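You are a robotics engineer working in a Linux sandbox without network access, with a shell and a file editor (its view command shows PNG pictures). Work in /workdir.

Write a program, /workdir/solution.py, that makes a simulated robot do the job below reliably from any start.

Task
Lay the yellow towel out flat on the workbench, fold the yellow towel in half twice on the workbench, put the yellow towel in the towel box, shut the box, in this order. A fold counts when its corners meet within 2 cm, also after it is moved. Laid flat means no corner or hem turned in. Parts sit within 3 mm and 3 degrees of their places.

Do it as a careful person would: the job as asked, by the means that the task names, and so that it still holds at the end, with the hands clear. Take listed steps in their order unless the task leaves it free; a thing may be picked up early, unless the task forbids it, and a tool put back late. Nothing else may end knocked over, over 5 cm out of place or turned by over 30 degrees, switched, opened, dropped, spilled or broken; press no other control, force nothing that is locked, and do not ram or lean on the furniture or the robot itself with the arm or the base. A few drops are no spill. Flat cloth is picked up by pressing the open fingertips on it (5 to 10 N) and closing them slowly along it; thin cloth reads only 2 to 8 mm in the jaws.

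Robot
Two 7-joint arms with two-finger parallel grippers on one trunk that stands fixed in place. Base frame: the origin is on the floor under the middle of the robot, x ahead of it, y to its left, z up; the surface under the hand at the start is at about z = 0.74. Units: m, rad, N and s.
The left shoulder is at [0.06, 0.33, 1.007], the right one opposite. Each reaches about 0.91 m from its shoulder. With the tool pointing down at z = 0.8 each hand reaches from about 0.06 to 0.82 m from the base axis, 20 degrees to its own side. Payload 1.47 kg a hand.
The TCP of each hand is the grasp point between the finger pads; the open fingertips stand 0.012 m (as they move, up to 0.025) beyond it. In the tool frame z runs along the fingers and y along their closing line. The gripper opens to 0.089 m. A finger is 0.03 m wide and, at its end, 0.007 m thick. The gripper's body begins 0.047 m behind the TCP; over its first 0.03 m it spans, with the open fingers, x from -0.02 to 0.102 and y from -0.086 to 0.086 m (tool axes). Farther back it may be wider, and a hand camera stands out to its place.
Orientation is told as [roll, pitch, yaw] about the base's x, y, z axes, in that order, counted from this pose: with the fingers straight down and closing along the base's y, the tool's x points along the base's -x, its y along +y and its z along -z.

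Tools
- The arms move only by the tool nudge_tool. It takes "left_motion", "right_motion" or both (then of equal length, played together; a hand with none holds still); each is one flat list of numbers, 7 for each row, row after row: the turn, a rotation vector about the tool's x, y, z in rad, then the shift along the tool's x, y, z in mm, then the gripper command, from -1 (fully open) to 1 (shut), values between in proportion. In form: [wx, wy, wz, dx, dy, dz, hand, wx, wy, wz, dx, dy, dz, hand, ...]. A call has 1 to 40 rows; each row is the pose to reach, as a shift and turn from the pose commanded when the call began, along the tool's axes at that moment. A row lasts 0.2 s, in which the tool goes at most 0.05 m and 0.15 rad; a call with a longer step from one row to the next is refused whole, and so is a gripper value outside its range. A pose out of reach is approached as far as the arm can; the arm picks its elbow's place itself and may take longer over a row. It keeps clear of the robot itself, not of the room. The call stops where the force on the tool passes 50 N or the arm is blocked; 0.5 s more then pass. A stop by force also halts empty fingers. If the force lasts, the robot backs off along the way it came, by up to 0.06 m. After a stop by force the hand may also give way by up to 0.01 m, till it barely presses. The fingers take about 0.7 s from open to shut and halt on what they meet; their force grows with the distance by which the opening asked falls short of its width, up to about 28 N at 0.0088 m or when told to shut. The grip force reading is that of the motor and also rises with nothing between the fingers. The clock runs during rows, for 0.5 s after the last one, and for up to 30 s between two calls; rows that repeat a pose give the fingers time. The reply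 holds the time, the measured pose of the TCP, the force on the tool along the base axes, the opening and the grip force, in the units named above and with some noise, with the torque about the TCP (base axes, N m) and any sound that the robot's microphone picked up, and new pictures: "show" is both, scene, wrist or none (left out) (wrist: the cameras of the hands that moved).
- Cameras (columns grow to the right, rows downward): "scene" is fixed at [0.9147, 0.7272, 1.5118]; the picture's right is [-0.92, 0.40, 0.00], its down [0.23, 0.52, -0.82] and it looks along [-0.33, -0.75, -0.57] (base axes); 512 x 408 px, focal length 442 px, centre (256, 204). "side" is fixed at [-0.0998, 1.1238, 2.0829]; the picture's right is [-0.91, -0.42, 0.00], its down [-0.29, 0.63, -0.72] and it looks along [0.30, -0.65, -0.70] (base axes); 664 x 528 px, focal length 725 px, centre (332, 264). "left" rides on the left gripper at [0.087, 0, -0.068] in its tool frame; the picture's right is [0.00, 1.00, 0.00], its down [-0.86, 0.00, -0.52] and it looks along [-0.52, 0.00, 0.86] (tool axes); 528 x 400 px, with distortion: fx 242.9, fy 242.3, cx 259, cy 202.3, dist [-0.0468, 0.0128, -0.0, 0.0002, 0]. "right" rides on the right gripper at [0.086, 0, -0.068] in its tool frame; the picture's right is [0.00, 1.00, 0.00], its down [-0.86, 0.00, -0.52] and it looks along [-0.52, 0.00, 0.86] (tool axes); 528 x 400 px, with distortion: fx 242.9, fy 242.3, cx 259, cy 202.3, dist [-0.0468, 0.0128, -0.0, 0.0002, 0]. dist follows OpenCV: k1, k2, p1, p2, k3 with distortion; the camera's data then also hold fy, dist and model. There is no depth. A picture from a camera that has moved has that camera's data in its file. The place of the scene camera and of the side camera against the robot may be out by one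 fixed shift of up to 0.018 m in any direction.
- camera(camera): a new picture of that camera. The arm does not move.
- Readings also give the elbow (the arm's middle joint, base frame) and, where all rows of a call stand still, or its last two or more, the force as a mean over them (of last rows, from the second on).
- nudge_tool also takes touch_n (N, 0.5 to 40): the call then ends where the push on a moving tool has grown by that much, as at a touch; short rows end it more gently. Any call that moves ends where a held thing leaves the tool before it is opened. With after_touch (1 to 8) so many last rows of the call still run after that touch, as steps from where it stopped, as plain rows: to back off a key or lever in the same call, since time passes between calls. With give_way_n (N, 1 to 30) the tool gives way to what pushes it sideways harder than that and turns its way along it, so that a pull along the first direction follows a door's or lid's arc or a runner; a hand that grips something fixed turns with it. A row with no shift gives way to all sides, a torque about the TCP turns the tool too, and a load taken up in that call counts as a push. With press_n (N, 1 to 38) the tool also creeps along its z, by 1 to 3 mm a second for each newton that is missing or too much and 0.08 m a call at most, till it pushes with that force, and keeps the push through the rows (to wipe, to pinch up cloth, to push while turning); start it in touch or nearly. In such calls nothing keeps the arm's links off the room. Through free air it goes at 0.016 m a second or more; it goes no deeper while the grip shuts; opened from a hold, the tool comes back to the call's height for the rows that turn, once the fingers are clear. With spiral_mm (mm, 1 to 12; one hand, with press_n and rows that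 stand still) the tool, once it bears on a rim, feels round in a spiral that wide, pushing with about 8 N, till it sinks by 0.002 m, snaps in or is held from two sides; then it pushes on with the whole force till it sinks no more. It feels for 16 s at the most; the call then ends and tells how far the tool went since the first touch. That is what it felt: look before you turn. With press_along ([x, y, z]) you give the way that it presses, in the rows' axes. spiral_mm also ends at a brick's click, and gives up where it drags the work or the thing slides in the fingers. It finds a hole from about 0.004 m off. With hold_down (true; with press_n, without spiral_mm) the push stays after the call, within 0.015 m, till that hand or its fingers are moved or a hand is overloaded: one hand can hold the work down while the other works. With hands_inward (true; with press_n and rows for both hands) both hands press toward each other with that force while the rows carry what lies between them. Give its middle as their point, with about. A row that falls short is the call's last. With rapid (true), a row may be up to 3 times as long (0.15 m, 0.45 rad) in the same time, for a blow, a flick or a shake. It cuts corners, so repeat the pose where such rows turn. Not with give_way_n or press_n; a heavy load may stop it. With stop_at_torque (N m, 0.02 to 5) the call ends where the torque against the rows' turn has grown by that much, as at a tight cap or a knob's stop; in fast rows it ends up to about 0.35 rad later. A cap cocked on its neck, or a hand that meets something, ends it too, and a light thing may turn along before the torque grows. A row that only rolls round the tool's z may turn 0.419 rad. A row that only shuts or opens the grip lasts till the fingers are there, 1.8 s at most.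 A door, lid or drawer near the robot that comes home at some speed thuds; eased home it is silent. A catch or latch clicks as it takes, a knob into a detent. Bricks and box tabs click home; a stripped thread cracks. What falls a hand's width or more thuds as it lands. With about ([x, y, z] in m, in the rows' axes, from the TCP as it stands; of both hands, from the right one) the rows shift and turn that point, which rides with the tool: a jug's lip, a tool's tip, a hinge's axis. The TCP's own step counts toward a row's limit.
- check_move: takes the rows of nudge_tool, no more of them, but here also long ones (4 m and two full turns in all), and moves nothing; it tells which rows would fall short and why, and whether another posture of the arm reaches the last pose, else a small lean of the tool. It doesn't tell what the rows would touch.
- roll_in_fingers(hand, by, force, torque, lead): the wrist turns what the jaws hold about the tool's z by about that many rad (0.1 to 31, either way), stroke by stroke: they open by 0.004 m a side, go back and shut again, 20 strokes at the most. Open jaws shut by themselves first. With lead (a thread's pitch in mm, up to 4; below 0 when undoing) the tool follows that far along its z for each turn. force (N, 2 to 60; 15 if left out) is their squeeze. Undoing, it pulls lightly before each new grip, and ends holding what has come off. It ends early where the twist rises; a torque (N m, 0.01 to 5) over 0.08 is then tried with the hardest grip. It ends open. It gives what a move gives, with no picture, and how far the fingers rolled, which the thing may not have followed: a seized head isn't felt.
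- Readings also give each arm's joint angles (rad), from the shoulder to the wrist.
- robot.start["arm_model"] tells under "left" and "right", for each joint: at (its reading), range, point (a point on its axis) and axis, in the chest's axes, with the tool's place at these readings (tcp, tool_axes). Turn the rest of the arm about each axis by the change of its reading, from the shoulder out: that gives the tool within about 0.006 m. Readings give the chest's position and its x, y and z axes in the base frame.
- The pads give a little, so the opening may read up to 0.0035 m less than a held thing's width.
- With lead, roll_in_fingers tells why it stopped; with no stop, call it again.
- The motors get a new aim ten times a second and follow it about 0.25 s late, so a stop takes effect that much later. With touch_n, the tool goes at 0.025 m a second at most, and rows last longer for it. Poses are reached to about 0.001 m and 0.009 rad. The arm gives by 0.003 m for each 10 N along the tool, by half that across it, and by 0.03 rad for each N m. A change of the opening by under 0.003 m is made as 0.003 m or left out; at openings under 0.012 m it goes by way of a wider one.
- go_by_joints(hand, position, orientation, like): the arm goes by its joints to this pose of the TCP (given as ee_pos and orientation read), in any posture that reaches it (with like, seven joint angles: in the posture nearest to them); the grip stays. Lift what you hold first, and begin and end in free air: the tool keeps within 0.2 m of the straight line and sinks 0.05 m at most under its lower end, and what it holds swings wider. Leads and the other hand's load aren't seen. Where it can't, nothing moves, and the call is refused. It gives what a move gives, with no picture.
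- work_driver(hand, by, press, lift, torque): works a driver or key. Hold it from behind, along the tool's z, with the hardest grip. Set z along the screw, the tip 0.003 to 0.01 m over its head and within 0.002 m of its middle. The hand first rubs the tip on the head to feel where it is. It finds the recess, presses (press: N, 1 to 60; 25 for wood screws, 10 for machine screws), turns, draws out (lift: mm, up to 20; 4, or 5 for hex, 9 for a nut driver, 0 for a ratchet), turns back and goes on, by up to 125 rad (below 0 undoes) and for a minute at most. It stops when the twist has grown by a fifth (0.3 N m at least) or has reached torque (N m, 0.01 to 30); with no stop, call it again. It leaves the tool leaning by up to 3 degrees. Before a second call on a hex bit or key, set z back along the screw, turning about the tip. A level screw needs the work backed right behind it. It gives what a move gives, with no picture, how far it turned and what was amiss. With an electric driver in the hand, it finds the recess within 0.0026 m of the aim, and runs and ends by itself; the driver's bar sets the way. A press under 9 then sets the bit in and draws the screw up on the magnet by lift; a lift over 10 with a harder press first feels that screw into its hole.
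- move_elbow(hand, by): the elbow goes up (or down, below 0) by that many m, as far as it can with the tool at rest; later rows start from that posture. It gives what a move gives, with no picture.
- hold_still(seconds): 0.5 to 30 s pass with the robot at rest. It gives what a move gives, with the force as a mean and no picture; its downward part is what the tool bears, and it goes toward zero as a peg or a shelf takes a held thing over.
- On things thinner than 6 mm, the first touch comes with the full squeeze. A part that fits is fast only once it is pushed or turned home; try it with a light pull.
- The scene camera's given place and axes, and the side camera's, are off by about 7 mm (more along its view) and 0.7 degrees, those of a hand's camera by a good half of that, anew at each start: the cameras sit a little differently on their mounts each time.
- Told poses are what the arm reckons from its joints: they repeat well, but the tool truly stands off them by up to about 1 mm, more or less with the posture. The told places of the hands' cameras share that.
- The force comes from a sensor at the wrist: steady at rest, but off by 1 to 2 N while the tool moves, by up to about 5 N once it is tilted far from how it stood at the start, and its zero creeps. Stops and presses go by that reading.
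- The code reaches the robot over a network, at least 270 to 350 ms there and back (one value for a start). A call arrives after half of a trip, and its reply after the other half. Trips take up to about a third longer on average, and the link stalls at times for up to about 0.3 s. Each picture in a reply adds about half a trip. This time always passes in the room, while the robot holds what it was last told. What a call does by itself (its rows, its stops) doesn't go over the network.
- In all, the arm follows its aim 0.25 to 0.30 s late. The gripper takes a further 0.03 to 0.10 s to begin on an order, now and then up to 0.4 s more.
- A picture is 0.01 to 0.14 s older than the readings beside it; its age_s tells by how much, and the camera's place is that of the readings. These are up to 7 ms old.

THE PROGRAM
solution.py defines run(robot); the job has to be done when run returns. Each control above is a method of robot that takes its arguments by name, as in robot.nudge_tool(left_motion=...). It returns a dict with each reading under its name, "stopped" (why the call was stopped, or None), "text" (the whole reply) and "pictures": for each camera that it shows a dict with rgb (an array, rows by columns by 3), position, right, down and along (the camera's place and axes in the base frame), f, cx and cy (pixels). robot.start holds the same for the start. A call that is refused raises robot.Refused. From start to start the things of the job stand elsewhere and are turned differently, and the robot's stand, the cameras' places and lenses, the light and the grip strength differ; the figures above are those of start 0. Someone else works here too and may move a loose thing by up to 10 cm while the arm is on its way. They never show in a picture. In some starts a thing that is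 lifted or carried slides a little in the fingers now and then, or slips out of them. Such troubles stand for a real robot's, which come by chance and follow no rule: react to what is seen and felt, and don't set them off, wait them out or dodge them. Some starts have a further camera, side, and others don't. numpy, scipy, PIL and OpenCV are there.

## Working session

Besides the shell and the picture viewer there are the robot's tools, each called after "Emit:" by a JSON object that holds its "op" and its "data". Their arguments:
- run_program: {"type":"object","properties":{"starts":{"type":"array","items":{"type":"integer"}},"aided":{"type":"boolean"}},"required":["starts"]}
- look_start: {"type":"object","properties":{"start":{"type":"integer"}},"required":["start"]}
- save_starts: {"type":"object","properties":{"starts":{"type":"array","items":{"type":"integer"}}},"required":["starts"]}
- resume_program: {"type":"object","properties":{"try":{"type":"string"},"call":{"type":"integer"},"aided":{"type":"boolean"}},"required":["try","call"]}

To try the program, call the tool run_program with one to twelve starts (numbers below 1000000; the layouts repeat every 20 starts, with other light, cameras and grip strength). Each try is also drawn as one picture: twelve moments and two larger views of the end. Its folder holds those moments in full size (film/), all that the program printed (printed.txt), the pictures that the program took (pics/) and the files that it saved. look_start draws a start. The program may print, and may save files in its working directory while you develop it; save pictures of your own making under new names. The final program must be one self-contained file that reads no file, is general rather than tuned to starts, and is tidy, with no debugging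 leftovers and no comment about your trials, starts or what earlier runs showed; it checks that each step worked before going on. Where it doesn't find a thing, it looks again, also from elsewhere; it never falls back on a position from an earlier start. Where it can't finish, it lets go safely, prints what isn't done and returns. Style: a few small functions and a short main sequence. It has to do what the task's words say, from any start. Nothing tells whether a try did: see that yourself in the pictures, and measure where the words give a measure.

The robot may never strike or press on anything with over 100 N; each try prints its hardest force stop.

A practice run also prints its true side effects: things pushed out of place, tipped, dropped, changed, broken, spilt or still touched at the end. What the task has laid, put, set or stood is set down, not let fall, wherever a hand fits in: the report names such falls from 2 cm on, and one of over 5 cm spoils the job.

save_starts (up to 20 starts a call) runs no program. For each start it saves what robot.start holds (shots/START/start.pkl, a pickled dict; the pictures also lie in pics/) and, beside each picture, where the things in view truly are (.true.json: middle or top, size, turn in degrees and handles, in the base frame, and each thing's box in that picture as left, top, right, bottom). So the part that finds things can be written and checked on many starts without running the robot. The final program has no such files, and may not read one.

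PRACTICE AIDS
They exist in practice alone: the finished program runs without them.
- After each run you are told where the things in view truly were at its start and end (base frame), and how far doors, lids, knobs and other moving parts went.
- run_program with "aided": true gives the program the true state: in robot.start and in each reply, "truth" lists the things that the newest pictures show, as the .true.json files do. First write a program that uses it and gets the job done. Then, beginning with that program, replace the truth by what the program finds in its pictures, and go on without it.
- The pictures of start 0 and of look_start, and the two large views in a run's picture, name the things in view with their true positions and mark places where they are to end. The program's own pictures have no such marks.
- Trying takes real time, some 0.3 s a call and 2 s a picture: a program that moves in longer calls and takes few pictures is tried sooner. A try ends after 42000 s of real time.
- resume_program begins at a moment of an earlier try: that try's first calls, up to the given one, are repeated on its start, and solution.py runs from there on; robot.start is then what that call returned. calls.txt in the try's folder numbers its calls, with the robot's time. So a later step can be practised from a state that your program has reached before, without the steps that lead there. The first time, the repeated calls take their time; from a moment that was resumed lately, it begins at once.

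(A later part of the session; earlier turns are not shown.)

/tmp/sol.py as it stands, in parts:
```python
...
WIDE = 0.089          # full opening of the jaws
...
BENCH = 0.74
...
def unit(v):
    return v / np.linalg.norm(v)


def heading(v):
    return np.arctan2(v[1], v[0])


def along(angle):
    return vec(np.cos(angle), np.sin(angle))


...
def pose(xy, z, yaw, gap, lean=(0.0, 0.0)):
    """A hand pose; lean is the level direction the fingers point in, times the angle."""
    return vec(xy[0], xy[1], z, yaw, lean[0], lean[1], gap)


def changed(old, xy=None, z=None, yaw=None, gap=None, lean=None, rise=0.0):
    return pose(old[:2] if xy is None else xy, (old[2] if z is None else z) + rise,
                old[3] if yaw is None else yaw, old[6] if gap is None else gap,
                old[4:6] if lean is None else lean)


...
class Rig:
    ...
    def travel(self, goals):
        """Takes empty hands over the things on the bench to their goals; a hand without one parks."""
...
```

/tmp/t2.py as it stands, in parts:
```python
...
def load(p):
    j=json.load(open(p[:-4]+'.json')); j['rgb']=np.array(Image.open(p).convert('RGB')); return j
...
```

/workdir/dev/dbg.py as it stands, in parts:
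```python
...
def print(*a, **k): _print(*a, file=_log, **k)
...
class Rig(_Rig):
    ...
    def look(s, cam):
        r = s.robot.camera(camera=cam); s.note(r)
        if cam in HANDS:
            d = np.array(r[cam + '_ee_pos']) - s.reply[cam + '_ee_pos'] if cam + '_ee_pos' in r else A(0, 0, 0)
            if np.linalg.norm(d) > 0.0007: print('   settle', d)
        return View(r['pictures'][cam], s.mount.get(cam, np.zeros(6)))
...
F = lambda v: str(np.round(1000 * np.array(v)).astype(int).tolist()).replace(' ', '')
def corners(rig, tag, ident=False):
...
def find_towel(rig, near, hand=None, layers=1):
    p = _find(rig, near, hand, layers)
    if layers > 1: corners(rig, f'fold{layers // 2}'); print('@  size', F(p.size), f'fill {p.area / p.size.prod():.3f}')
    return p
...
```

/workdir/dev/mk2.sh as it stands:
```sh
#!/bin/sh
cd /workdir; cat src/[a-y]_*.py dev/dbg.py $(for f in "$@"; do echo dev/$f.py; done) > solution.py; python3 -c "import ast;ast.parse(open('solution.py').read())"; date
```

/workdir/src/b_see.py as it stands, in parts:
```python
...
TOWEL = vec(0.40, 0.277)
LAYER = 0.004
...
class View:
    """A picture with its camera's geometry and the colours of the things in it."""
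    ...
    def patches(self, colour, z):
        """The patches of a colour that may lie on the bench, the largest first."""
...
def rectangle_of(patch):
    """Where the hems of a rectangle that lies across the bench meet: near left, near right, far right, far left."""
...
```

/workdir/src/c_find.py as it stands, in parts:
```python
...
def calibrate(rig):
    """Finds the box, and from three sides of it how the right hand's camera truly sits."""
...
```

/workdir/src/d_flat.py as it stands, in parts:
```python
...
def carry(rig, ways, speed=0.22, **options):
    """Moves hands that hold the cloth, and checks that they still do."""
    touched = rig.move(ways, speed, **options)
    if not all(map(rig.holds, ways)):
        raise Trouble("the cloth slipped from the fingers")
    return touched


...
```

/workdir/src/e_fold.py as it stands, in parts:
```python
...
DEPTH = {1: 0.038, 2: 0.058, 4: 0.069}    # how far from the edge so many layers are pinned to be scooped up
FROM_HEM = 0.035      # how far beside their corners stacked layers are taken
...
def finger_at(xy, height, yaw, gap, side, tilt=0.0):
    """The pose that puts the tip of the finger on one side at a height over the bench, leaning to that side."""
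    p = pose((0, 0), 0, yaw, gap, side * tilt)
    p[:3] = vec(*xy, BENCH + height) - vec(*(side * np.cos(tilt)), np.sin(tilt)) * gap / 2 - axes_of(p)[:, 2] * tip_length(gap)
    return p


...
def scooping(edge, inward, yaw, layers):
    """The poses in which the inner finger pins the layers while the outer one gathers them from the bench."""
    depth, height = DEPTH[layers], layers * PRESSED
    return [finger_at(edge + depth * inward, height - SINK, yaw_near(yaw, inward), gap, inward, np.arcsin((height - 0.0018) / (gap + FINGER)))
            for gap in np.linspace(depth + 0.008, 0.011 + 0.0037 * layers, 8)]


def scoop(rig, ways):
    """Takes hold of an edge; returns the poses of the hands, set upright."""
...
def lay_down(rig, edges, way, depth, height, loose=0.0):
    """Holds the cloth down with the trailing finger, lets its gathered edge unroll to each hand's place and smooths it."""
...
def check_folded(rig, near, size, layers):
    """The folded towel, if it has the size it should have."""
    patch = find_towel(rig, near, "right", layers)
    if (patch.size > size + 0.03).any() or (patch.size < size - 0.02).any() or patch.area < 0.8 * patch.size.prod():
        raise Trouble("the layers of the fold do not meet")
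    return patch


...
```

Emit:
{"op": "run_program", "data": {"starts": [124,125,126,127,128,129,130,131,132,133,134,135]}}

```text
start 124: the program ran to its end; ended at 684 s after 254 calls; force stops 0; side effects: none; picture: runs/087_start124/film.png
truly, at the start (base frame, m): yellow towel middle [0.7, 0.128, 0.762], its own corners [[0.749, 0.092, 0.76], [0.762, 0.235, 0.796], [0.574, 0.162, 0.776], [0.656, 0.002, 0.747]], 32% lying open; workbench top [0.647, -0.245, 0.74], turned -90.0 degrees; towel box top [0.467, -0.585, 0.745], turned -90.0 degrees; towel box lid middle [0.42, 0.114, 0.757], turned 9.0 degrees; drip tray middle [0.702, 0.125, 0.754], turned -63.0 degrees; towel box middle [0.467, -0.585, 0.767], turned -90.0 degrees
truly, at the end (base frame, m): yellow towel middle [0.469, -0.576, 0.761], its own corners [[0.55, -0.639, 0.748], [0.558, -0.633, 0.748], [0.567, -0.64, 0.752], [0.568, -0.645, 0.76]], 25% lying open; workbench top [0.647, -0.245, 0.74], turned -90.0 degrees; towel box top [0.467, -0.585, 0.745], turned -90.0 degrees; towel box lid middle [0.467, -0.585, 0.805], turned 90.0 degrees; towel box middle [0.467, -0.585, 0.767], turned -90.0 degrees
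Trying again: the hems of the first fold do not meet
The towel lies folded in the shut box.

start 125: the program ran to its end; ended at 1082 s after 413 calls; force stops 0; side effects: none; picture: runs/087_start125/film.png
truly, at the start (base frame, m): yellow towel middle [0.726, 0.275, 0.762], its own corners [[0.768, 0.231, 0.76], [0.808, 0.369, 0.796], [0.609, 0.333, 0.776], [0.659, 0.161, 0.747]], 32% lying open; workbench top [0.647, -0.095, 0.74], turned -90.0 degrees; towel box top [0.467, -0.435, 0.745], turned -90.0 degrees; towel box lid middle [0.413, 0.275, 0.757], turned 170.0 degrees
truly, at the end (base frame, m): yellow towel middle [0.477, -0.444, 0.76], its own corners [[0.562, -0.52, 0.748], [0.564, -0.516, 0.753], [0.576, -0.508, 0.757], [0.561, -0.516, 0.769]], 24% lying open; workbench top [0.647, -0.095, 0.74], turned -90.0 degrees; towel box top [0.479, -0.446, 0.745], turned -89.0 degrees; towel box lid middle [0.48, -0.448, 0.805], turned -89.0 degrees; towel box middle [0.479, -0.446, 0.767], turned -89.0 degrees
Trying again: the corners of the folds do not meet
Trying again: a layer of the packet slipped from the fingers
Trying again: stopped in row 5 (right hand): the held thing left the tool; the commanded pose is now the measured one
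The towel lies folded in the shut box.

start 126: the program ran to its end; ended at 1620 s after 609 calls; force stops 0; side effects: none; picture: runs/087_start126/film.png
truly, at the start (base frame, m): yellow towel middle [0.733, 0.271, 0.762], its own corners [[0.734, 0.21, 0.76], [0.856, 0.287, 0.796], [0.683, 0.392, 0.776], [0.606, 0.23, 0.747]], 32% lying open; workbench top [0.647, -0.145, 0.74], turned -90.0 degrees; towel box top [0.467, -0.485, 0.745], turned -90.0 degrees; towel box lid middle [0.395, 0.24, 0.757], turned -172.0 degrees; drip tray middle [0.732, 0.268, 0.754], turned -115.0 degrees
truly, at the end (base frame, m): yellow towel middle [0.463, -0.485, 0.758], its own corners [[0.558, -0.547, 0.748], [0.557, -0.545, 0.753], [0.562, -0.552, 0.758], [0.558, -0.554, 0.768]], 27% lying open; workbench top [0.647, -0.145, 0.74], turned -90.0 degrees; towel box top [0.467, -0.487, 0.745], turned -91.0 degrees; towel box lid middle [0.467, -0.487, 0.805], turned -92.0 degrees; towel box middle [0.467, -0.487, 0.767], turned -91.0 degrees
Trying again: the fingers missed the knob
Trying again: the corners of the folds do not meet
Trying again: the corners of the folds do not meet
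Trying again: a layer of the packet slipped from the fingers
Trying again: the fingers found no cloth
Trying again: stopped in row 5 (right hand): the held thing left the tool; the commanded pose is now the measured one
The towel lies folded in the shut box.

start 127: the program ran to its end; ended at 737 s after 290 calls; force stops 0; side effects: none; picture: runs/087_start127/film.png
truly, at the start (base frame, m): yellow towel middle [0.705, 0.293, 0.762], its own corners [[0.748, 0.25, 0.76], [0.782, 0.39, 0.796], [0.585, 0.345, 0.776], [0.642, 0.175, 0.747]], 32% lying open; workbench top [0.647, -0.145, 0.74], turned -90.0 degrees; towel box top [0.467, -0.485, 0.745], turned -90.0 degrees; towel box lid middle [0.405, 0.227, 0.757], turned -8.0 degrees; drip tray middle [0.706, 0.29, 0.754], turned -71.0 degrees; towel box middle [0.467, -0.485, 0.767], turned -90.0 degrees
truly, at the end (base frame, m): yellow towel middle [0.472, -0.481, 0.758], its own corners [[0.566, -0.552, 0.759], [0.564, -0.548, 0.77], [0.555, -0.553, 0.748], [0.567, -0.55, 0.75]], 27% lying open; workbench top [0.647, -0.145, 0.74], turned -90.0 degrees; towel box top [0.467, -0.486, 0.745], turned -90.0 degrees; towel box lid middle [0.467, -0.486, 0.805], turned 90.0 degrees; towel box middle [0.467, -0.486, 0.767], turned -90.0 degrees
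Trying again: the fingers missed the knob
Trying again: the hems of the first fold do not meet
Trying again: the fingers found no cloth
The towel lies folded in the shut box.

start 128: the program ran to its end; ended at 1261 s after 465 calls; force stops 0; side effects: none; picture: runs/087_start128/film.png
truly, at the start (base frame, m): yellow towel middle [0.658, 0.233, 0.762], its own corners [[0.687, 0.18, 0.76], [0.759, 0.304, 0.796], [0.557, 0.317, 0.776], [0.564, 0.138, 0.747]], 32% lying open; workbench top [0.597, -0.195, 0.74], turned -90.0 degrees; towel box top [0.417, -0.535, 0.745], turned -90.0 degrees; towel box lid middle [0.379, 0.177, 0.757], turned -2.0 degrees
truly, at the end (base frame, m): yellow towel middle [0.41, -0.534, 0.757], its own corners [[0.507, -0.603, 0.759], [0.503, -0.604, 0.768], [0.494, -0.606, 0.748], [0.506, -0.601, 0.749]], 27% lying open; workbench top [0.597, -0.195, 0.74], turned -90.0 degrees; towel box lid middle [0.417, -0.535, 0.805], turned 90.0 degrees; towel box middle [0.417, -0.535, 0.767], turned -90.0 degrees
Trying again: the corners of the folds do not meet
Trying again: the corners of the folds do not meet
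Trying again: the fingers found no cloth
Trying again: the fingers found no cloth
The towel lies folded in the shut box.

start 129: the program ran to its end; ended at 433 s after 170 calls; force stops 0; side effects: none; picture: runs/087_start129/film.png
truly, at the start (base frame, m): yellow towel middle [0.571, 0.186, 0.762], its own corners [[0.602, 0.134, 0.76], [0.67, 0.261, 0.796], [0.468, 0.267, 0.776], [0.481, 0.088, 0.747]], 33% lying open; workbench top [0.597, -0.195, 0.74], turned -90.0 degrees; towel box top [0.417, -0.535, 0.745], turned -90.0 degrees; towel box lid middle [0.344, 0.198, 0.757], turned 0.0 degrees; drip tray middle [0.571, 0.183, 0.754], turned -86.0 degrees
truly, at the end (base frame, m): yellow towel middle [0.411, -0.53, 0.759], its own corners [[0.509, -0.598, 0.762], [0.509, -0.591, 0.767], [0.497, -0.6, 0.748], [0.509, -0.595, 0.752]], 27% lying open; workbench top [0.597, -0.195, 0.74], turned -90.0 degrees; towel box top [0.418, -0.535, 0.745], turned -90.0 degrees; towel box lid middle [0.419, -0.535, 0.805], turned 90.0 degrees; towel box middle [0.418, -0.535, 0.767], turned -90.0 degrees
The towel lies folded in the shut box.

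start 130: the program ran to its end; ended at 922 s after 361 calls; force stops 0; side effects: none; picture: runs/087_start130/film.png
truly, at the start (base frame, m): yellow towel middle [0.705, 0.164, 0.762], its own corners [[0.698, 0.103, 0.76], [0.829, 0.163, 0.796], [0.672, 0.29, 0.776], [0.574, 0.14, 0.747]], 33% lying open; workbench top [0.697, -0.195, 0.74], turned -90.0 degrees; towel box top [0.517, -0.535, 0.745], turned -90.0 degrees; towel box lid middle [0.436, 0.186, 0.757], turned -2.0 degrees; drip tray middle [0.703, 0.161, 0.754], turned -123.0 degrees; towel box middle [0.517, -0.535, 0.767], turned -90.0 degrees
truly, at the end (base frame, m): yellow towel middle [0.513, -0.529, 0.757], its own corners [[0.614, -0.597, 0.754], [0.604, -0.6, 0.748], [0.602, -0.595, 0.767], [0.611, -0.594, 0.76]], 27% lying open; workbench top [0.697, -0.195, 0.74], turned -90.0 degrees; towel box top [0.517, -0.535, 0.745], turned -91.0 degrees; towel box lid middle [0.517, -0.535, 0.805], turned 89.0 degrees; towel box middle [0.517, -0.535, 0.767], turned -91.0 degrees
Trying again: stopped in row 13 (right hand): the held thing left the tool; the commanded pose is now the measured one
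Trying again: stopped in row 3 (right hand): the held thing left the tool; the commanded pose is now the measured one
Trying again: the corners of the folds do not meet
The towel lies folded in the shut box.

start 131: the program ran to its end; ended at 999 s after 374 calls; force stops 0; side effects: none; picture: runs/087_start131/film.png
truly, at the start (base frame, m): yellow towel middle [0.607, 0.361, 0.762], its own corners [[0.636, 0.308, 0.76], [0.709, 0.431, 0.796], [0.507, 0.446, 0.776], [0.513, 0.267, 0.747]], 32% lying open; workbench top [0.597, -0.095, 0.74], turned -90.0 degrees; towel box top [0.417, -0.435, 0.745], turned -90.0 degrees; towel box lid middle [0.339, 0.215, 0.757], turned 167.0 degrees; drip tray middle [0.607, 0.358, 0.754], turned -88.0 degrees
truly, at the end (base frame, m): yellow towel middle [0.413, -0.428, 0.757], its own corners [[0.509, -0.502, 0.759], [0.506, -0.496, 0.771], [0.496, -0.502, 0.748], [0.51, -0.489, 0.75]], 28% lying open; workbench top [0.597, -0.095, 0.74], turned -90.0 degrees; towel box top [0.418, -0.435, 0.745], turned -90.0 degrees; towel box lid middle [0.419, -0.436, 0.805], turned -90.0 degrees; towel box middle [0.418, -0.435, 0.767], turned -90.0 degrees; drip tray middle [0.607, 0.358, 0.754], turned -88.0 degrees
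Trying again: the fingers missed the knob
Trying again: the hems of the first fold do not meet
Trying again: the corners of the folds do not meet
The towel lies folded in the shut box.

start 132: the program ran to its end; ended at 479 s after 199 calls; force stops 0; side effects: none; picture: runs/087_start132/film.png
truly, at the start (base frame, m): yellow towel middle [0.738, 0.248, 0.762], its own corners [[0.79, 0.215, 0.76], [0.793, 0.359, 0.796], [0.61, 0.273, 0.776], [0.703, 0.119, 0.747]], 33% lying open; workbench top [0.697, -0.145, 0.74], turned -90.0 degrees; towel box top [0.517, -0.485, 0.745], turned -90.0 degrees; towel box lid middle [0.471, 0.198, 0.757], turned -7.0 degrees; drip tray middle [0.74, 0.245, 0.754], turned -59.0 degrees; towel box middle [0.517, -0.485, 0.767], turned -90.0 degrees
truly, at the end (base frame, m): yellow towel middle [0.513, -0.479, 0.757], its own corners [[0.614, -0.554, 0.756], [0.607, -0.549, 0.767], [0.599, -0.548, 0.748], [0.601, -0.546, 0.753]], 27% lying open; workbench top [0.697, -0.145, 0.74], turned -90.0 degrees; towel box top [0.517, -0.485, 0.745], turned -90.0 degrees; towel box lid middle [0.518, -0.484, 0.805], turned 90.0 degrees; towel box middle [0.517, -0.485, 0.767], turned -90.0 degrees
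Trying again: the fingers missed the knob
Trying again: the fingers found no cloth
The towel lies folded in the shut box.

start 133: the program ran to its end; ended at 443 s after 176 calls; force stops 0; side effects: none; picture: runs/087_start133/film.png
truly, at the start (base frame, m): yellow towel middle [0.692, 0.226, 0.762], its own corners [[0.713, 0.169, 0.76], [0.803, 0.28, 0.796], [0.606, 0.324, 0.776], [0.585, 0.146, 0.747]], 33% lying open; workbench top [0.597, -0.195, 0.74], turned -90.0 degrees; towel box top [0.417, -0.535, 0.745], turned -90.0 degrees; towel box lid middle [0.346, 0.171, 0.757], turned 175.0 degrees
truly, at the end (base frame, m): yellow towel middle [0.407, -0.535, 0.757], its own corners [[0.51, -0.601, 0.762], [0.505, -0.589, 0.766], [0.495, -0.603, 0.748], [0.508, -0.599, 0.75]], 27% lying open; workbench top [0.597, -0.195, 0.74], turned -90.0 degrees; towel box lid middle [0.419, -0.535, 0.805], turned -90.0 degrees; towel box middle [0.418, -0.535, 0.767], turned -90.0 degrees
The towel lies folded in the shut box.

start 134: the program ran to its end; ended at 1249 s after 464 calls; force stops 0; side effects: none; picture: runs/087_start134/film.png
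truly, at the start (base frame, m): yellow towel middle [0.602, 0.137, 0.762], its own corners [[0.633, 0.084, 0.76], [0.702, 0.21, 0.796], [0.5, 0.218, 0.776], [0.511, 0.039, 0.747]], 32% lying open; workbench top [0.647, -0.245, 0.74], turned -90.0 degrees; towel box top [0.467, -0.585, 0.745], turned -90.0 degrees; towel box lid middle [0.377, 0.119, 0.757], turned -2.0 degrees; drip tray middle [0.603, 0.133, 0.754], turned -86.0 degrees
truly, at the end (base frame, m): yellow towel middle [0.463, -0.584, 0.758], its own corners [[0.551, -0.653, 0.748], [0.562, -0.652, 0.751], [0.557, -0.652, 0.759], [0.559, -0.636, 0.764]], 25% lying open; workbench top [0.647, -0.245, 0.74], turned -90.0 degrees; towel box lid middle [0.467, -0.586, 0.805], turned 90.0 degrees; towel box middle [0.467, -0.585, 0.767], turned -90.0 degrees
Trying again: the cloth slipped from the fingers
Trying again: a pose is out of reach
Trying again: the corners of the folds do not meet
Trying again: the fingers found no cloth
Trying again: the lid does not sit as it should
The towel lies folded in the shut box.

start 135: the program ran to its end; ended at 1136 s after 434 calls; force stops 0; side effects: none; picture: runs/087_start135/film.png
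truly, at the start (base frame, m): yellow towel middle [0.669, 0.32, 0.762], its own corners [[0.697, 0.266, 0.76], [0.773, 0.388, 0.796], [0.572, 0.408, 0.776], [0.573, 0.228, 0.747]], 32% lying open; workbench top [0.697, -0.145, 0.74], turned -90.0 degrees; towel box top [0.517, -0.485, 0.745], turned -90.0 degrees; towel box lid middle [0.423, 0.242, 0.757], turned -7.0 degrees; drip tray middle [0.669, 0.317, 0.754], turned -89.0 degrees
truly, at the end (base frame, m): yellow towel middle [0.521, -0.48, 0.758], its own corners [[0.617, -0.546, 0.765], [0.613, -0.546, 0.757], [0.616, -0.539, 0.754], [0.616, -0.552, 0.748]], 26% lying open; workbench top [0.697, -0.145, 0.74], turned -90.0 degrees; towel box lid middle [0.518, -0.486, 0.805], turned 90.0 degrees; towel box middle [0.517, -0.485, 0.767], turned -90.0 degrees
Trying again: the corners of the folds do not meet
Trying again: the fingers found no cloth
Trying again: the corners of the folds do not meet
The towel lies folded in the shut box.
```

```bash
cd /workdir; cp solution.py dev/solution_087.py; cat > dev/lastbox.py <<'E'
"""top views of the last in-box look of each try"""
import glob,sys,json,os,cv2,numpy as np
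ims=[]
for d in sorted(glob.glob(f'/workdir/runs/{sys.argv[1]}_*')):
    fs=sorted(glob.glob(d+'/pics/*_right.json'),key=lambda f:int(os.path.basename(f).split('_')[0]))
    J=[json.load(open(f)) for f in fs]
    k=[i for i,j in enumerate(J) if abs(j['position'][2]-1.008)<.012 and j['position'][1]<-.4]
    if not k: continue
    j,f=J[k[-1]],fs[k[-1]]; im=cv2.imread(f[:-5]+'.png'); p=np.array(j['position'])
    s=1500; X,Y=np.mgrid[0:420,0:330]; P=np.stack([p[0]+.04-X/s,p[1]+.18-Y/s,X*0+.762],-1).reshape(-1,3)
    L=(P-p)@np.column_stack([j[k] for k in('right','down','along')])
    px=cv2.projectPoints(L,np.zeros(3),np.zeros(3),np.array([[j['f'],0,j['cx']],[0,j['fy'],j['cy']],[0,0,1.]]),np.array(j['dist'],float))[0].reshape(420,330,2).astype(np.float32)
    o=cv2.remap(im,px[...,0],px[...,1],cv2.INTER_CUBIC); cv2.putText(o,d[-3:],(3,14),0,.5,(0,0,255),1); cv2.line(o,(60,8),(90,8),(0,0,255),2); ims.append(o)
while len(ims)%4: ims.append(ims[0]*0)
cv2.imwrite('/workdir/v/m.png',np.vstack([np.hstack(ims[i:i+4]) for i in range(0,len(ims),4)]))
E
python3 dev/lastbox.py 087
```

```text
(no output)
```

View /workdir/v/m.png

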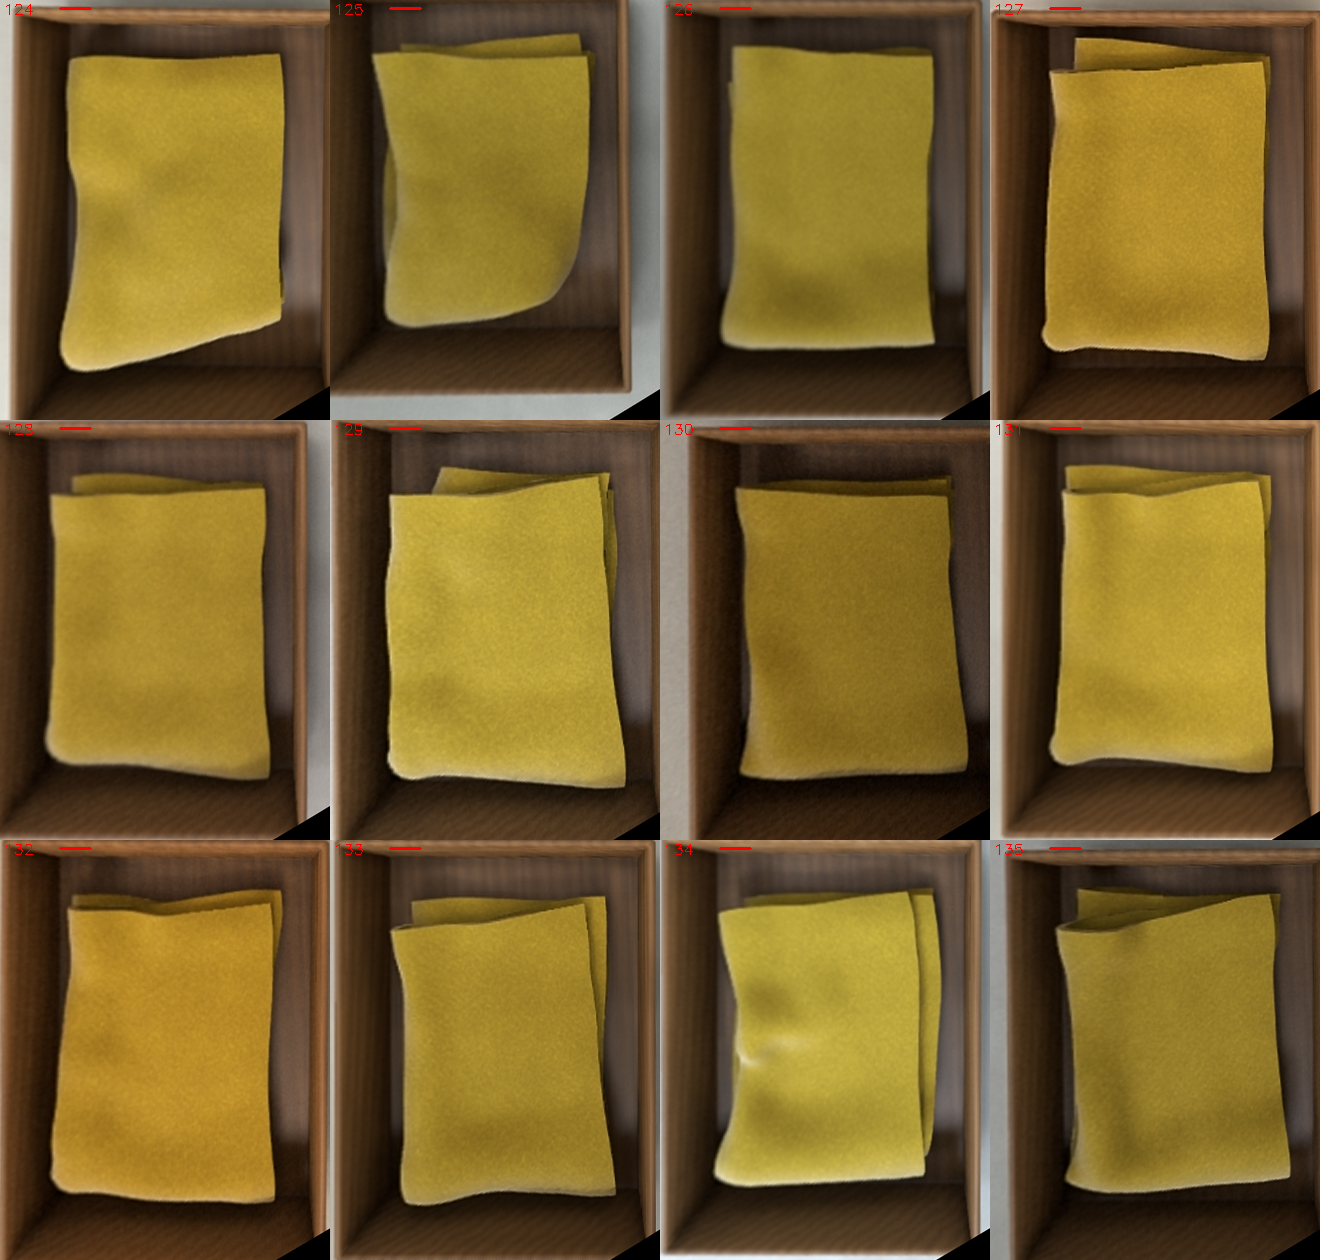

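```bash
cd /workdir && mkdir -p dev/data/k087 && for d in runs/087_*; do cp -r $d/pics dev/data/k087/${d##*start}; done; cat > dev/lastbench.py <<'E'
"""top views of the last bench look before the stow of each try"""
import glob,sys,json,os,cv2,numpy as np
sys.path.insert(0,'/workdir/dev'); import solution_087 as S
ims=[]
for d in sorted(glob.glob(f'/workdir/dev/data/k{sys.argv[1]}/*')):
    fs=sorted(glob.glob(d+'/*_right.json'),key=lambda f:int(os.path.basename(f).split('_')[0]))
    J=[json.load(open(f)) for f in fs]
    k=[i for i,j in enumerate(J) if abs(j['position'][2]-1.008)<.02 and j['position'][1]>-.3]
    if not k: continue
    j,f=J[k[-1]],fs[k[-1]]; im=cv2.imread(f[:-5]+'.png'); p=np.array(j['position'])
    m=S.View(dict(j,rgb=im[...,::-1])).patches('towel',.755)[0].middle
    s=1500; X,Y=np.mgrid[0:380,0:300]; P=np.stack([m[0]-.1+Y/s,m[1]+.13-X/s,X*0+.757],-1).reshape(-1,3)
    L=(P-p)@np.column_stack([j[k] for k in('right','down','along')])
    px=cv2.projectPoints(L,np.zeros(3),np.zeros(3),np.array([[j['f'],0,j['cx']],[0,j['fy'],j['cy']],[0,0,1.]]),np.array(j['dist'],float))[0].reshape(380,300,2).astype(np.float32)
    o=cv2.remap(im,px[...,0],px[...,1],cv2.INTER_CUBIC); cv2.putText(o,d[-3:],(3,14),0,.5,(0,0,255),1); cv2.line(o,(60,8),(90,8),(0,0,255),2)
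    cv2.circle(o,(int((p[0]-m[0]+.1)*s),int((m[1]+.13-p[1])*s)),3,(255,0,0),-1); ims.append(o)
while len(ims)%4: ims.append(ims[0]*0)
cv2.imwrite('/workdir/v/m.png',np.vstack([np.hstack(ims[i:i+4]) for i in range(0,len(ims),4)]))
E
python3 dev/lastbench.py 087
```

```text
(no output)
```

View /workdir/v/m.png

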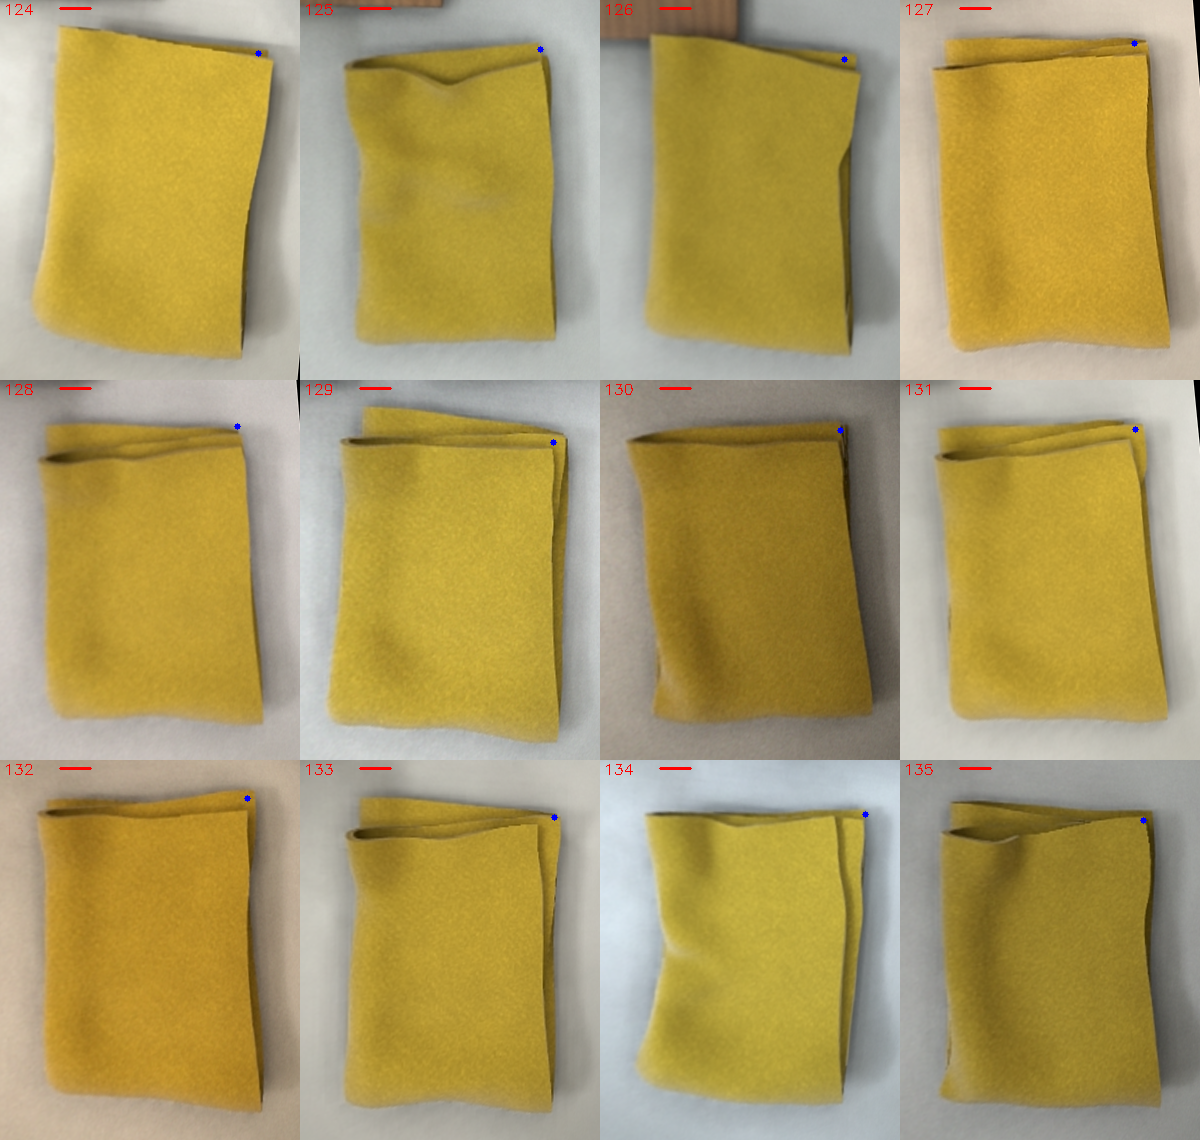

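```bash
cd /workdir && cat > dev/slant.py <<'E'
import glob,sys,json,os,cv2,numpy as np
sys.path.insert(0,'/workdir/dev'); import solution_087 as S
obs=dict(zip(range(124,136),[-5,3,-10,20,22,22,0,20,9,25,0,22])); ims=[]
for d in sorted(glob.glob(f'/workdir/dev/data/k087/*')):
    fs=sorted(glob.glob(d+'/*_right.json'),key=lambda f:int(os.path.basename(f).split('_')[0]))
    J=[json.load(open(f)) for f in fs]
    k=[i for i,j in enumerate(J) if abs(j['position'][2]-1.008)<.02 and j['position'][1]>-.3][-1]; out={}
    for i in range(k-1,k-7,-1):
        im=cv2.imread(fs[i][:-5]+'.png'); j=J[i]
        p=S.View(dict(j,rgb=im[...,::-1])).patches('towel',.747)[0]; n=round(p.area/S.TOWEL.prod()*4)
        if n in(2,4) and n not in out:
            q=S.rectangle_of(p); u=S.unit(q[3]-q[2]); out[n]=np.round(1000*np.array([(q[0]-q[3])@u,(q[1]-q[2])@u])).astype(int)
            if n==2:
                m=p.middle; s=1000; X,Y=np.mgrid[0:190,0:460]; P=np.stack([m[0]+.095-X/s,m[1]+.23-Y/s,X*0+.748],-1).reshape(-1,3)
                L=(P-j['position'])@np.column_stack([j[k] for k in('right','down','along')])
                px=cv2.projectPoints(L,np.zeros(3),np.zeros(3),np.array([[j['f'],0,j['cx']],[0,j['fy'],j['cy']],[0,0,1.]]),np.array(j['dist'],float))[0].reshape(190,460,2).astype(np.float32)
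                o=cv2.remap(im,px[...,0],px[...,1],cv2.INTER_CUBIC); cv2.putText(o,f'{d[-3:]} lag {obs[int(d[-3:])]}',(3,14),0,.5,(0,0,255),1); ims.append(o)
    print(d[-3:],'flat',out.get(4),'strip',out[2],out[2].sum(),'obs',obs[int(d[-3:])])
cv2.imwrite('/workdir/v/m.png',np.vstack([np.hstack(ims[i:i+3]) for i in range(0,len(ims),3)]))
E
python3 dev/slant.py
```

```text
124 flat [-20 -13] strip [-10 -14] -24 obs -5
125 flat [-9 -6] strip [ -8 -12] -20 obs 3
126 flat [-15  -2] strip [ -8 -11] -19 obs -10
127 flat [-13  -6] strip [15  7] 22 obs 20
128 flat [-6 -5] strip [9 9] 18 obs 22
129 flat [-25  -4] strip [10  8] 18 obs 22
130 flat [ 3 13] strip [-10 -12] -22 obs 0
131 flat [-14  -9] strip [ 3 10] 13 obs 20
132 flat [-14   2] strip [10 10] 20 obs 9
133 flat [-17  -5] strip [ 5 15] 20 obs 25
134 flat [-20 -13] strip [ -7 -14] -21 obs 0
135 flat [12 12] strip [17  7] 24 obs 22
```

View /workdir/v/m.png

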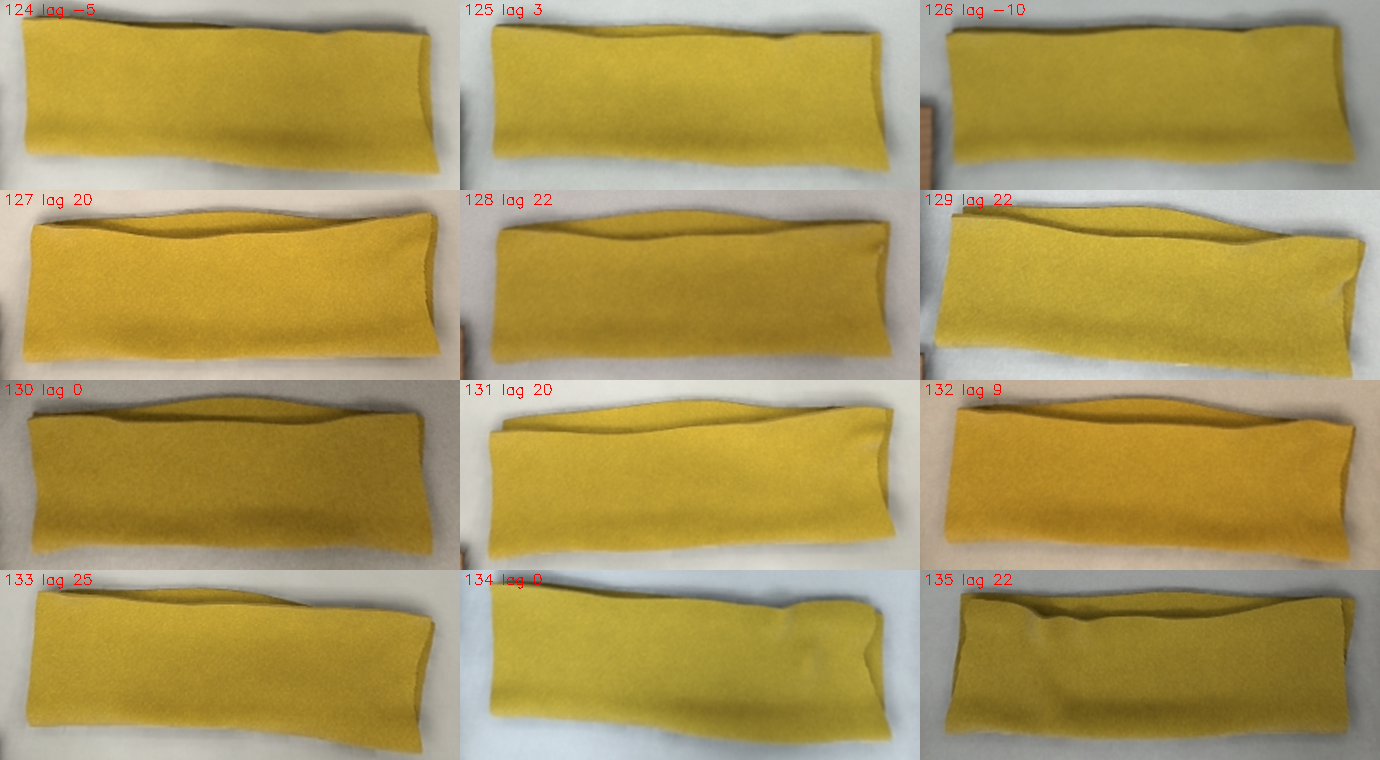

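```bash
cd /workdir; for s in 133 129 132; do grep camera runs/087_start$s/calls.txt | awk '{printf "%s@%d ",$1,$2}'; echo; done; sed -n 1,40p dev/top.py
```

```text
2@6 4@8 6@9 8@14 10@18 14@26 16@31 18@33 20@36 22@39 30@56 32@60 34@62 42@90 51@114 63@150 75@184 87@217 93@237 103@265 113@290 115@293 129@329 131@334 143@370 145@372 147@379 161@412 165@421 168@429 172@434 175@439 
2@6 4@8 6@9 8@13 10@17 12@21 14@25 16@28 18@31 20@33 22@36 24@39 32@65 41@91 53@130 65@166 79@208 83@223 93@255 103@278 105@280 119@314 121@318 135@358 137@360 139@366 153@399 157@407 160@415 162@418 166@423 169@428 
2@6 4@8 6@13 8@17 12@26 14@30 16@33 18@35 20@39 26@50 28@52 36@69 38@74 40@77 42@79 50@105 52@107 63@140 75@175 83@196 95@229 101@245 111@276 122@302 124@305 138@340 140@344 152@379 154@381 156@387 170@418 178@436 180@442 182@446 186@455 189@463 191@464 195@470 198@475 
import sys; sys.path.insert(0,'/workdir/dev')
from dv import *
exec(open('src/a_rig.py').read()+open('src/b_see.py').read())
def draw(f,z,S,H,W):
    pic=load(f); v=View(pic); ps=v.patches('towel',z)
    if not ps: return np.zeros((H,W,3),np.uint8)
    p=ps[0]; c=p.middle
    X,Y=np.meshgrid(c[0]+(H/2-np.arange(H))/S,c[1]+(W/2-np.arange(W))/S,indexing='ij')
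    sl=v.slopes_to(np.column_stack([X.ravel(),Y.ravel(),X.ravel()*0+z])).clip(-1.6,1.6)
    uv=cv2.projectPoints(np.column_stack([sl,np.ones(len(sl))]),np.zeros(3),np.zeros(3),v.lens,v.dist)[0].reshape(H,W,2).astype(np.float32)
    im=cv2.remap(pic['rgb'],uv[...,0],uv[...,1],cv2.INTER_CUBIC).astype(float)
    im=np.clip(im*200/np.percentile(im[...,0],90),0,255).astype(np.uint8)
    for x in np.arange(-.3,.3,.02):
        for y in np.arange(-.3,.3,.02): cv2.circle(im,(int(W/2-y*S),int(H/2-x*S)),1,(0,0,255),-1)
    cv2.circle(im,(int(W/2-(v.position[1]-c[1])*S),int(H/2-(v.position[0]-c[0])*S)),5,(255,0,0),1)
    cv2.putText(im,f.split('/')[-3][:11]+' '+f.split('/')[-1][:3],(3,16),0,.55,(255,0,0),2)
    return im
if __name__=='__main__':
    n,z,S,H,W=int(sys.argv[1]),float(sys.argv[2]),*map(int,sys.argv[3:6])
    ims=[draw(f,z,S,H,W) for f in sys.argv[6:]]
    while len(ims)%n: ims.append(ims[0]*0)
    save('v/m.png',np.vstack([np.hstack(ims[i:i+n]) for i in range(0,len(ims),n)]))
```

```bash
cd /workdir && cp -r src src_bak_087 && cat > dev/m19.py <<'E'
def turn_over(rig, jobs, way, layers, turn=0.0):
    depth, height, apex = DEPTH[layers], 2 * layers * LAYER, 0.04 + 0.015 * layers
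    starts = scoop(rig, {h: scooping(point, way, yaw, layers) for h, (point, _, yaw) in jobs.items()})
    way = along(heading(way) + turn)
    stops = {h: finger_at(jobs[h][1] - (depth + 0.002) * way, height + 0.012, starts[h][3] + turn, 0, -way) for h in jobs}
    arc = ((0.06, 0.03), (0.3, apex), (0.75, 0.8 * apex), (0.97, 0.015), (1, 0))
    carry(rig, {h: [changed(starts[h] + share * (stops[h] - starts[h]), rise=rise) for share, rise in arc] for h in jobs}, 0.15)
    lay_down(rig, {h: jobs[h][1] for h in jobs}, way, depth, height)
def fold_across(rig, patch):
    near_left, near_right, right, left = rectangle_of(patch)
    across = unit(left - right)
    slant = (near_left - left + near_right - right) @ across
    turn = -GAIN * max(0.01 + 0.55 * slant, 0) / (TOWEL[1] / 2); print('@turn', F(slant), round(turn, 3))
    beside = lambda turn: FROM_HEM * along(heading(across) + np.pi / 2 + turn)
    turn_over(rig, {"right": (right + beside(0), left + beside(turn), -np.pi)}, across, 2, turn)
    return patch.middle + across * TOWEL[0] / 4
def run(robot):
    rig = Rig(robot); m = rig.look('right').patches('towel', BENCH + 2 * LAYER)[0].middle; box = calibrate(rig)
    rig.ids = [0, 1, 2, 3]; strip = find_towel(rig, m, 'right', 2)
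    C = np.array(rig.truth['yellow towel']['own_corners']); o = list(np.argsort(-C[:, 1])); l, r = (sorted(x, key=lambda i: -C[i, 2]) for x in (o[:2], o[2:])); rig.ids = [l[0], r[0], r[1], l[1]]; corners(rig, 'fold1')
    p = check_folded(rig, fold_across(rig, strip), TOWEL / 2, 4)
    rig.travel({'right': pose(p.middle + (-.07, .01), .96, -1.5 * PI, WIDE)}); rig.look('right')
    _print(*[l for l in open('log.txt') if l.startswith(('@fold', '@turn'))][1:])
GAIN = 1.0
E
dev/mk2.sh m19
```

```text
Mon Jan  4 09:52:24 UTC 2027
```

Emit:
{"op": "resume_program", "data": {"try": "087_start133", "call": 103, "aided": true}}

```text
start 133: the program ran to its end; ended at 316 s after 25 calls; force stops 0; side effects: none; picture: runs/088_start133/film.png
truly, at the start (base frame, m): yellow towel middle [0.692, 0.226, 0.762], its own corners [[0.713, 0.169, 0.76], [0.803, 0.28, 0.796], [0.606, 0.324, 0.776], [0.585, 0.146, 0.747]], 33% lying open; workbench top [0.597, -0.195, 0.74], turned -90.0 degrees; towel box top [0.417, -0.535, 0.745], turned -90.0 degrees; towel box lid middle [0.346, 0.171, 0.757], turned 175.0 degrees
truly, at the end (base frame, m): yellow towel middle [0.519, -0.062, 0.752], its own corners [[0.584, 0.036, 0.761], [0.574, 0.028, 0.764], [0.588, 0.028, 0.743], [0.59, 0.032, 0.748]], 28% lying open; workbench top [0.597, -0.195, 0.74], turned -90.0 degrees; towel box top [0.417, -0.535, 0.745], turned -90.0 degrees; towel box lid middle [0.346, 0.206, 0.757], turned -180.0 degrees; drip tray middle [0.692, 0.223, 0.754], turned -96.0 degrees
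@fold1  A2 [2,4,5] B2-B1 [8,7,6] zA1 2 top 19 t=286
 @turn 20 -0.152
 @fold2  A2 [2,4,5] B2 [-4,8,18] B1 [-14,0,21] MAX 16 zA1 0 top 29 t=311
```

Emit:
{"op": "resume_program", "data": {"try": "087_start129", "call": 93, "aided": true}}

```text
start 129: the program ran to its end; ended at 303 s after 25 calls; force stops 0; side effects: none; picture: runs/089_start129/film.png
truly, at the start (base frame, m): yellow towel middle [0.571, 0.186, 0.762], its own corners [[0.602, 0.134, 0.76], [0.67, 0.261, 0.796], [0.468, 0.267, 0.776], [0.481, 0.088, 0.747]], 33% lying open; workbench top [0.597, -0.195, 0.74], turned -90.0 degrees; towel box top [0.417, -0.535, 0.745], turned -90.0 degrees; towel box lid middle [0.344, 0.198, 0.757], turned 0.0 degrees; drip tray middle [0.571, 0.183, 0.754], turned -86.0 degrees
truly, at the end (base frame, m): yellow towel middle [0.506, -0.052, 0.753], its own corners [[0.576, 0.045, 0.76], [0.567, 0.034, 0.763], [0.582, 0.032, 0.743], [0.578, 0.036, 0.75]], 28% lying open; workbench top [0.597, -0.195, 0.74], turned -90.0 degrees; towel box top [0.417, -0.535, 0.745], turned -90.0 degrees; towel box lid middle [0.344, 0.198, 0.757], turned 0.0 degrees; drip tray middle [0.571, 0.183, 0.754], turned -86.0 degrees
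@fold1  A2 [-7,3,16] B2-B1 [6,11,4] zA1 0 top 16 t=275
 @turn 16 -0.137
 @fold2  A2 [-4,4,7] B2 [-6,13,17] B1 [-15,2,20] MAX 15 zA1 0 top 39 t=299
```

```bash
cd /workdir && python3 dev/top.py 2 .757 2000 400 520 $(for d in runs/088_* runs/089_*; do ls $d/pics/*right.png | tail -1; done)
```

```text
(no output)
```

View /workdir/v/m.png

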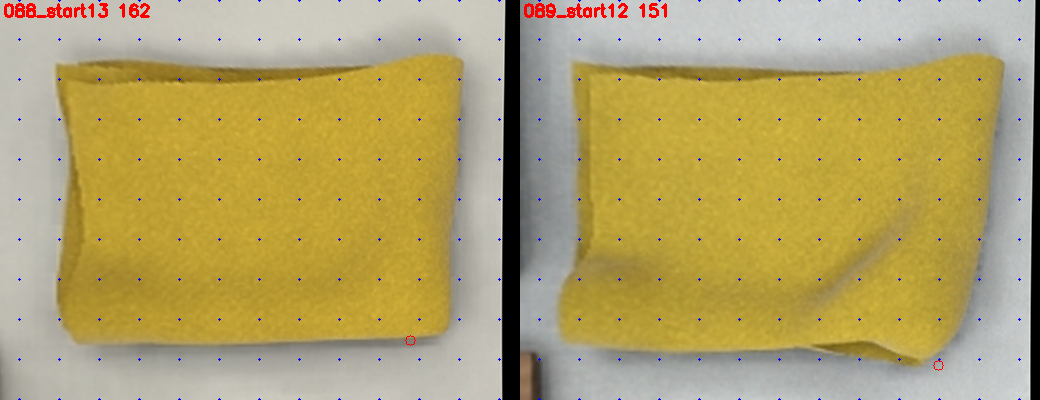

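```bash
cd /workdir && python3 - <<'E'
s=open('dev/m19.py').read()
s=s.replace('''    way = along(heading(way) + turn)
    stops = {h: finger_at(jobs[h][1] - (depth + 0.002) * way,''','''    pins, way = {h: jobs[h][1] - depth * way for h in jobs}, along(heading(way) + turn)
    stops = {h: finger_at(pins[h] - 0.002 * way,''').replace("{h: jobs[h][1] for h in jobs}, way","{h: pins[h] + depth * way for h in jobs}, way").replace("left + beside(turn)","left + beside(0)").replace("GAIN = 1.0","GAIN = 0.9")
s=s.replace("pose(p.middle + (-.07, .01), .96, -1.5 * PI, WIDE)","pose(p.middle + (-.16, .1), .98, -PI, WIDE)")
open('dev/m19.py','w').write(s)
E
dev/mk2.sh m19
```

```text
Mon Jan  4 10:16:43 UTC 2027
```

Emit:
{"op": "resume_program", "data": {"try": "087_start133", "call": 103, "aided": true}}

```text
start 133: the program ran to its end; ended at 314 s after 25 calls; force stops 0; side effects: none; picture: runs/090_start133/film.png
truly, at the start (base frame, m): yellow towel middle [0.692, 0.226, 0.762], its own corners [[0.713, 0.169, 0.76], [0.803, 0.28, 0.796], [0.606, 0.324, 0.776], [0.585, 0.146, 0.747]], 33% lying open; workbench top [0.597, -0.195, 0.74], turned -90.0 degrees; towel box top [0.417, -0.535, 0.745], turned -90.0 degrees; towel box lid middle [0.346, 0.171, 0.757], turned 175.0 degrees
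truly, at the end (base frame, m): yellow towel middle [0.523, -0.064, 0.752], its own corners [[0.595, 0.029, 0.761], [0.58, 0.025, 0.764], [0.591, 0.027, 0.743], [0.593, 0.032, 0.748]], 28% lying open; workbench top [0.597, -0.195, 0.74], turned -90.0 degrees; towel box top [0.417, -0.535, 0.745], turned -90.0 degrees; towel box lid middle [0.346, 0.206, 0.757], turned -180.0 degrees; drip tray middle [0.692, 0.223, 0.754], turned -96.0 degrees
@fold1  A2 [2,4,5] B2-B1 [8,7,6] zA1 2 top 19 t=286
 @turn 20 -0.135
 @fold2  A2 [2,5,5] B2 [4,2,18] B1 [-11,-2,21] MAX 16 zA1 0 top 31 t=310
```

Emit:
{"op": "resume_program", "data": {"try": "087_start129", "call": 93, "aided": true}}

```text
start 129: the program ran to its end; ended at 302 s after 25 calls; force stops 0; side effects: none; picture: runs/091_start129/film.png
truly, at the start (base frame, m): yellow towel middle [0.571, 0.186, 0.762], its own corners [[0.602, 0.134, 0.76], [0.67, 0.261, 0.796], [0.468, 0.267, 0.776], [0.481, 0.088, 0.747]], 33% lying open; workbench top [0.597, -0.195, 0.74], turned -90.0 degrees; towel box top [0.417, -0.535, 0.745], turned -90.0 degrees; towel box lid middle [0.344, 0.198, 0.757], turned 0.0 degrees; drip tray middle [0.571, 0.183, 0.754], turned -86.0 degrees
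truly, at the end (base frame, m): yellow towel middle [0.508, -0.055, 0.753], its own corners [[0.584, 0.032, 0.759], [0.574, 0.028, 0.763], [0.581, 0.033, 0.743], [0.577, 0.037, 0.753]], 28% lying open; workbench top [0.597, -0.195, 0.74], turned -90.0 degrees; towel box top [0.417, -0.535, 0.745], turned -90.0 degrees; towel box lid middle [0.344, 0.198, 0.757], turned 0.0 degrees; drip tray middle [0.571, 0.183, 0.754], turned -86.0 degrees
@fold1  A2 [-7,3,16] B2-B1 [6,11,4] zA1 0 top 16 t=275
 @turn 16 -0.123
 @fold2  A2 [-4,4,10] B2 [3,-1,16] B1 [-7,-5,20] MAX 11 zA1 0 top 38 t=299
```

```bash
cd /workdir && sed -i 's/GAIN = 0.9/GAIN = 0.0/' dev/m19.py; dev/mk2.sh m19
```

```text
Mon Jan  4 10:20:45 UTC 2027
```

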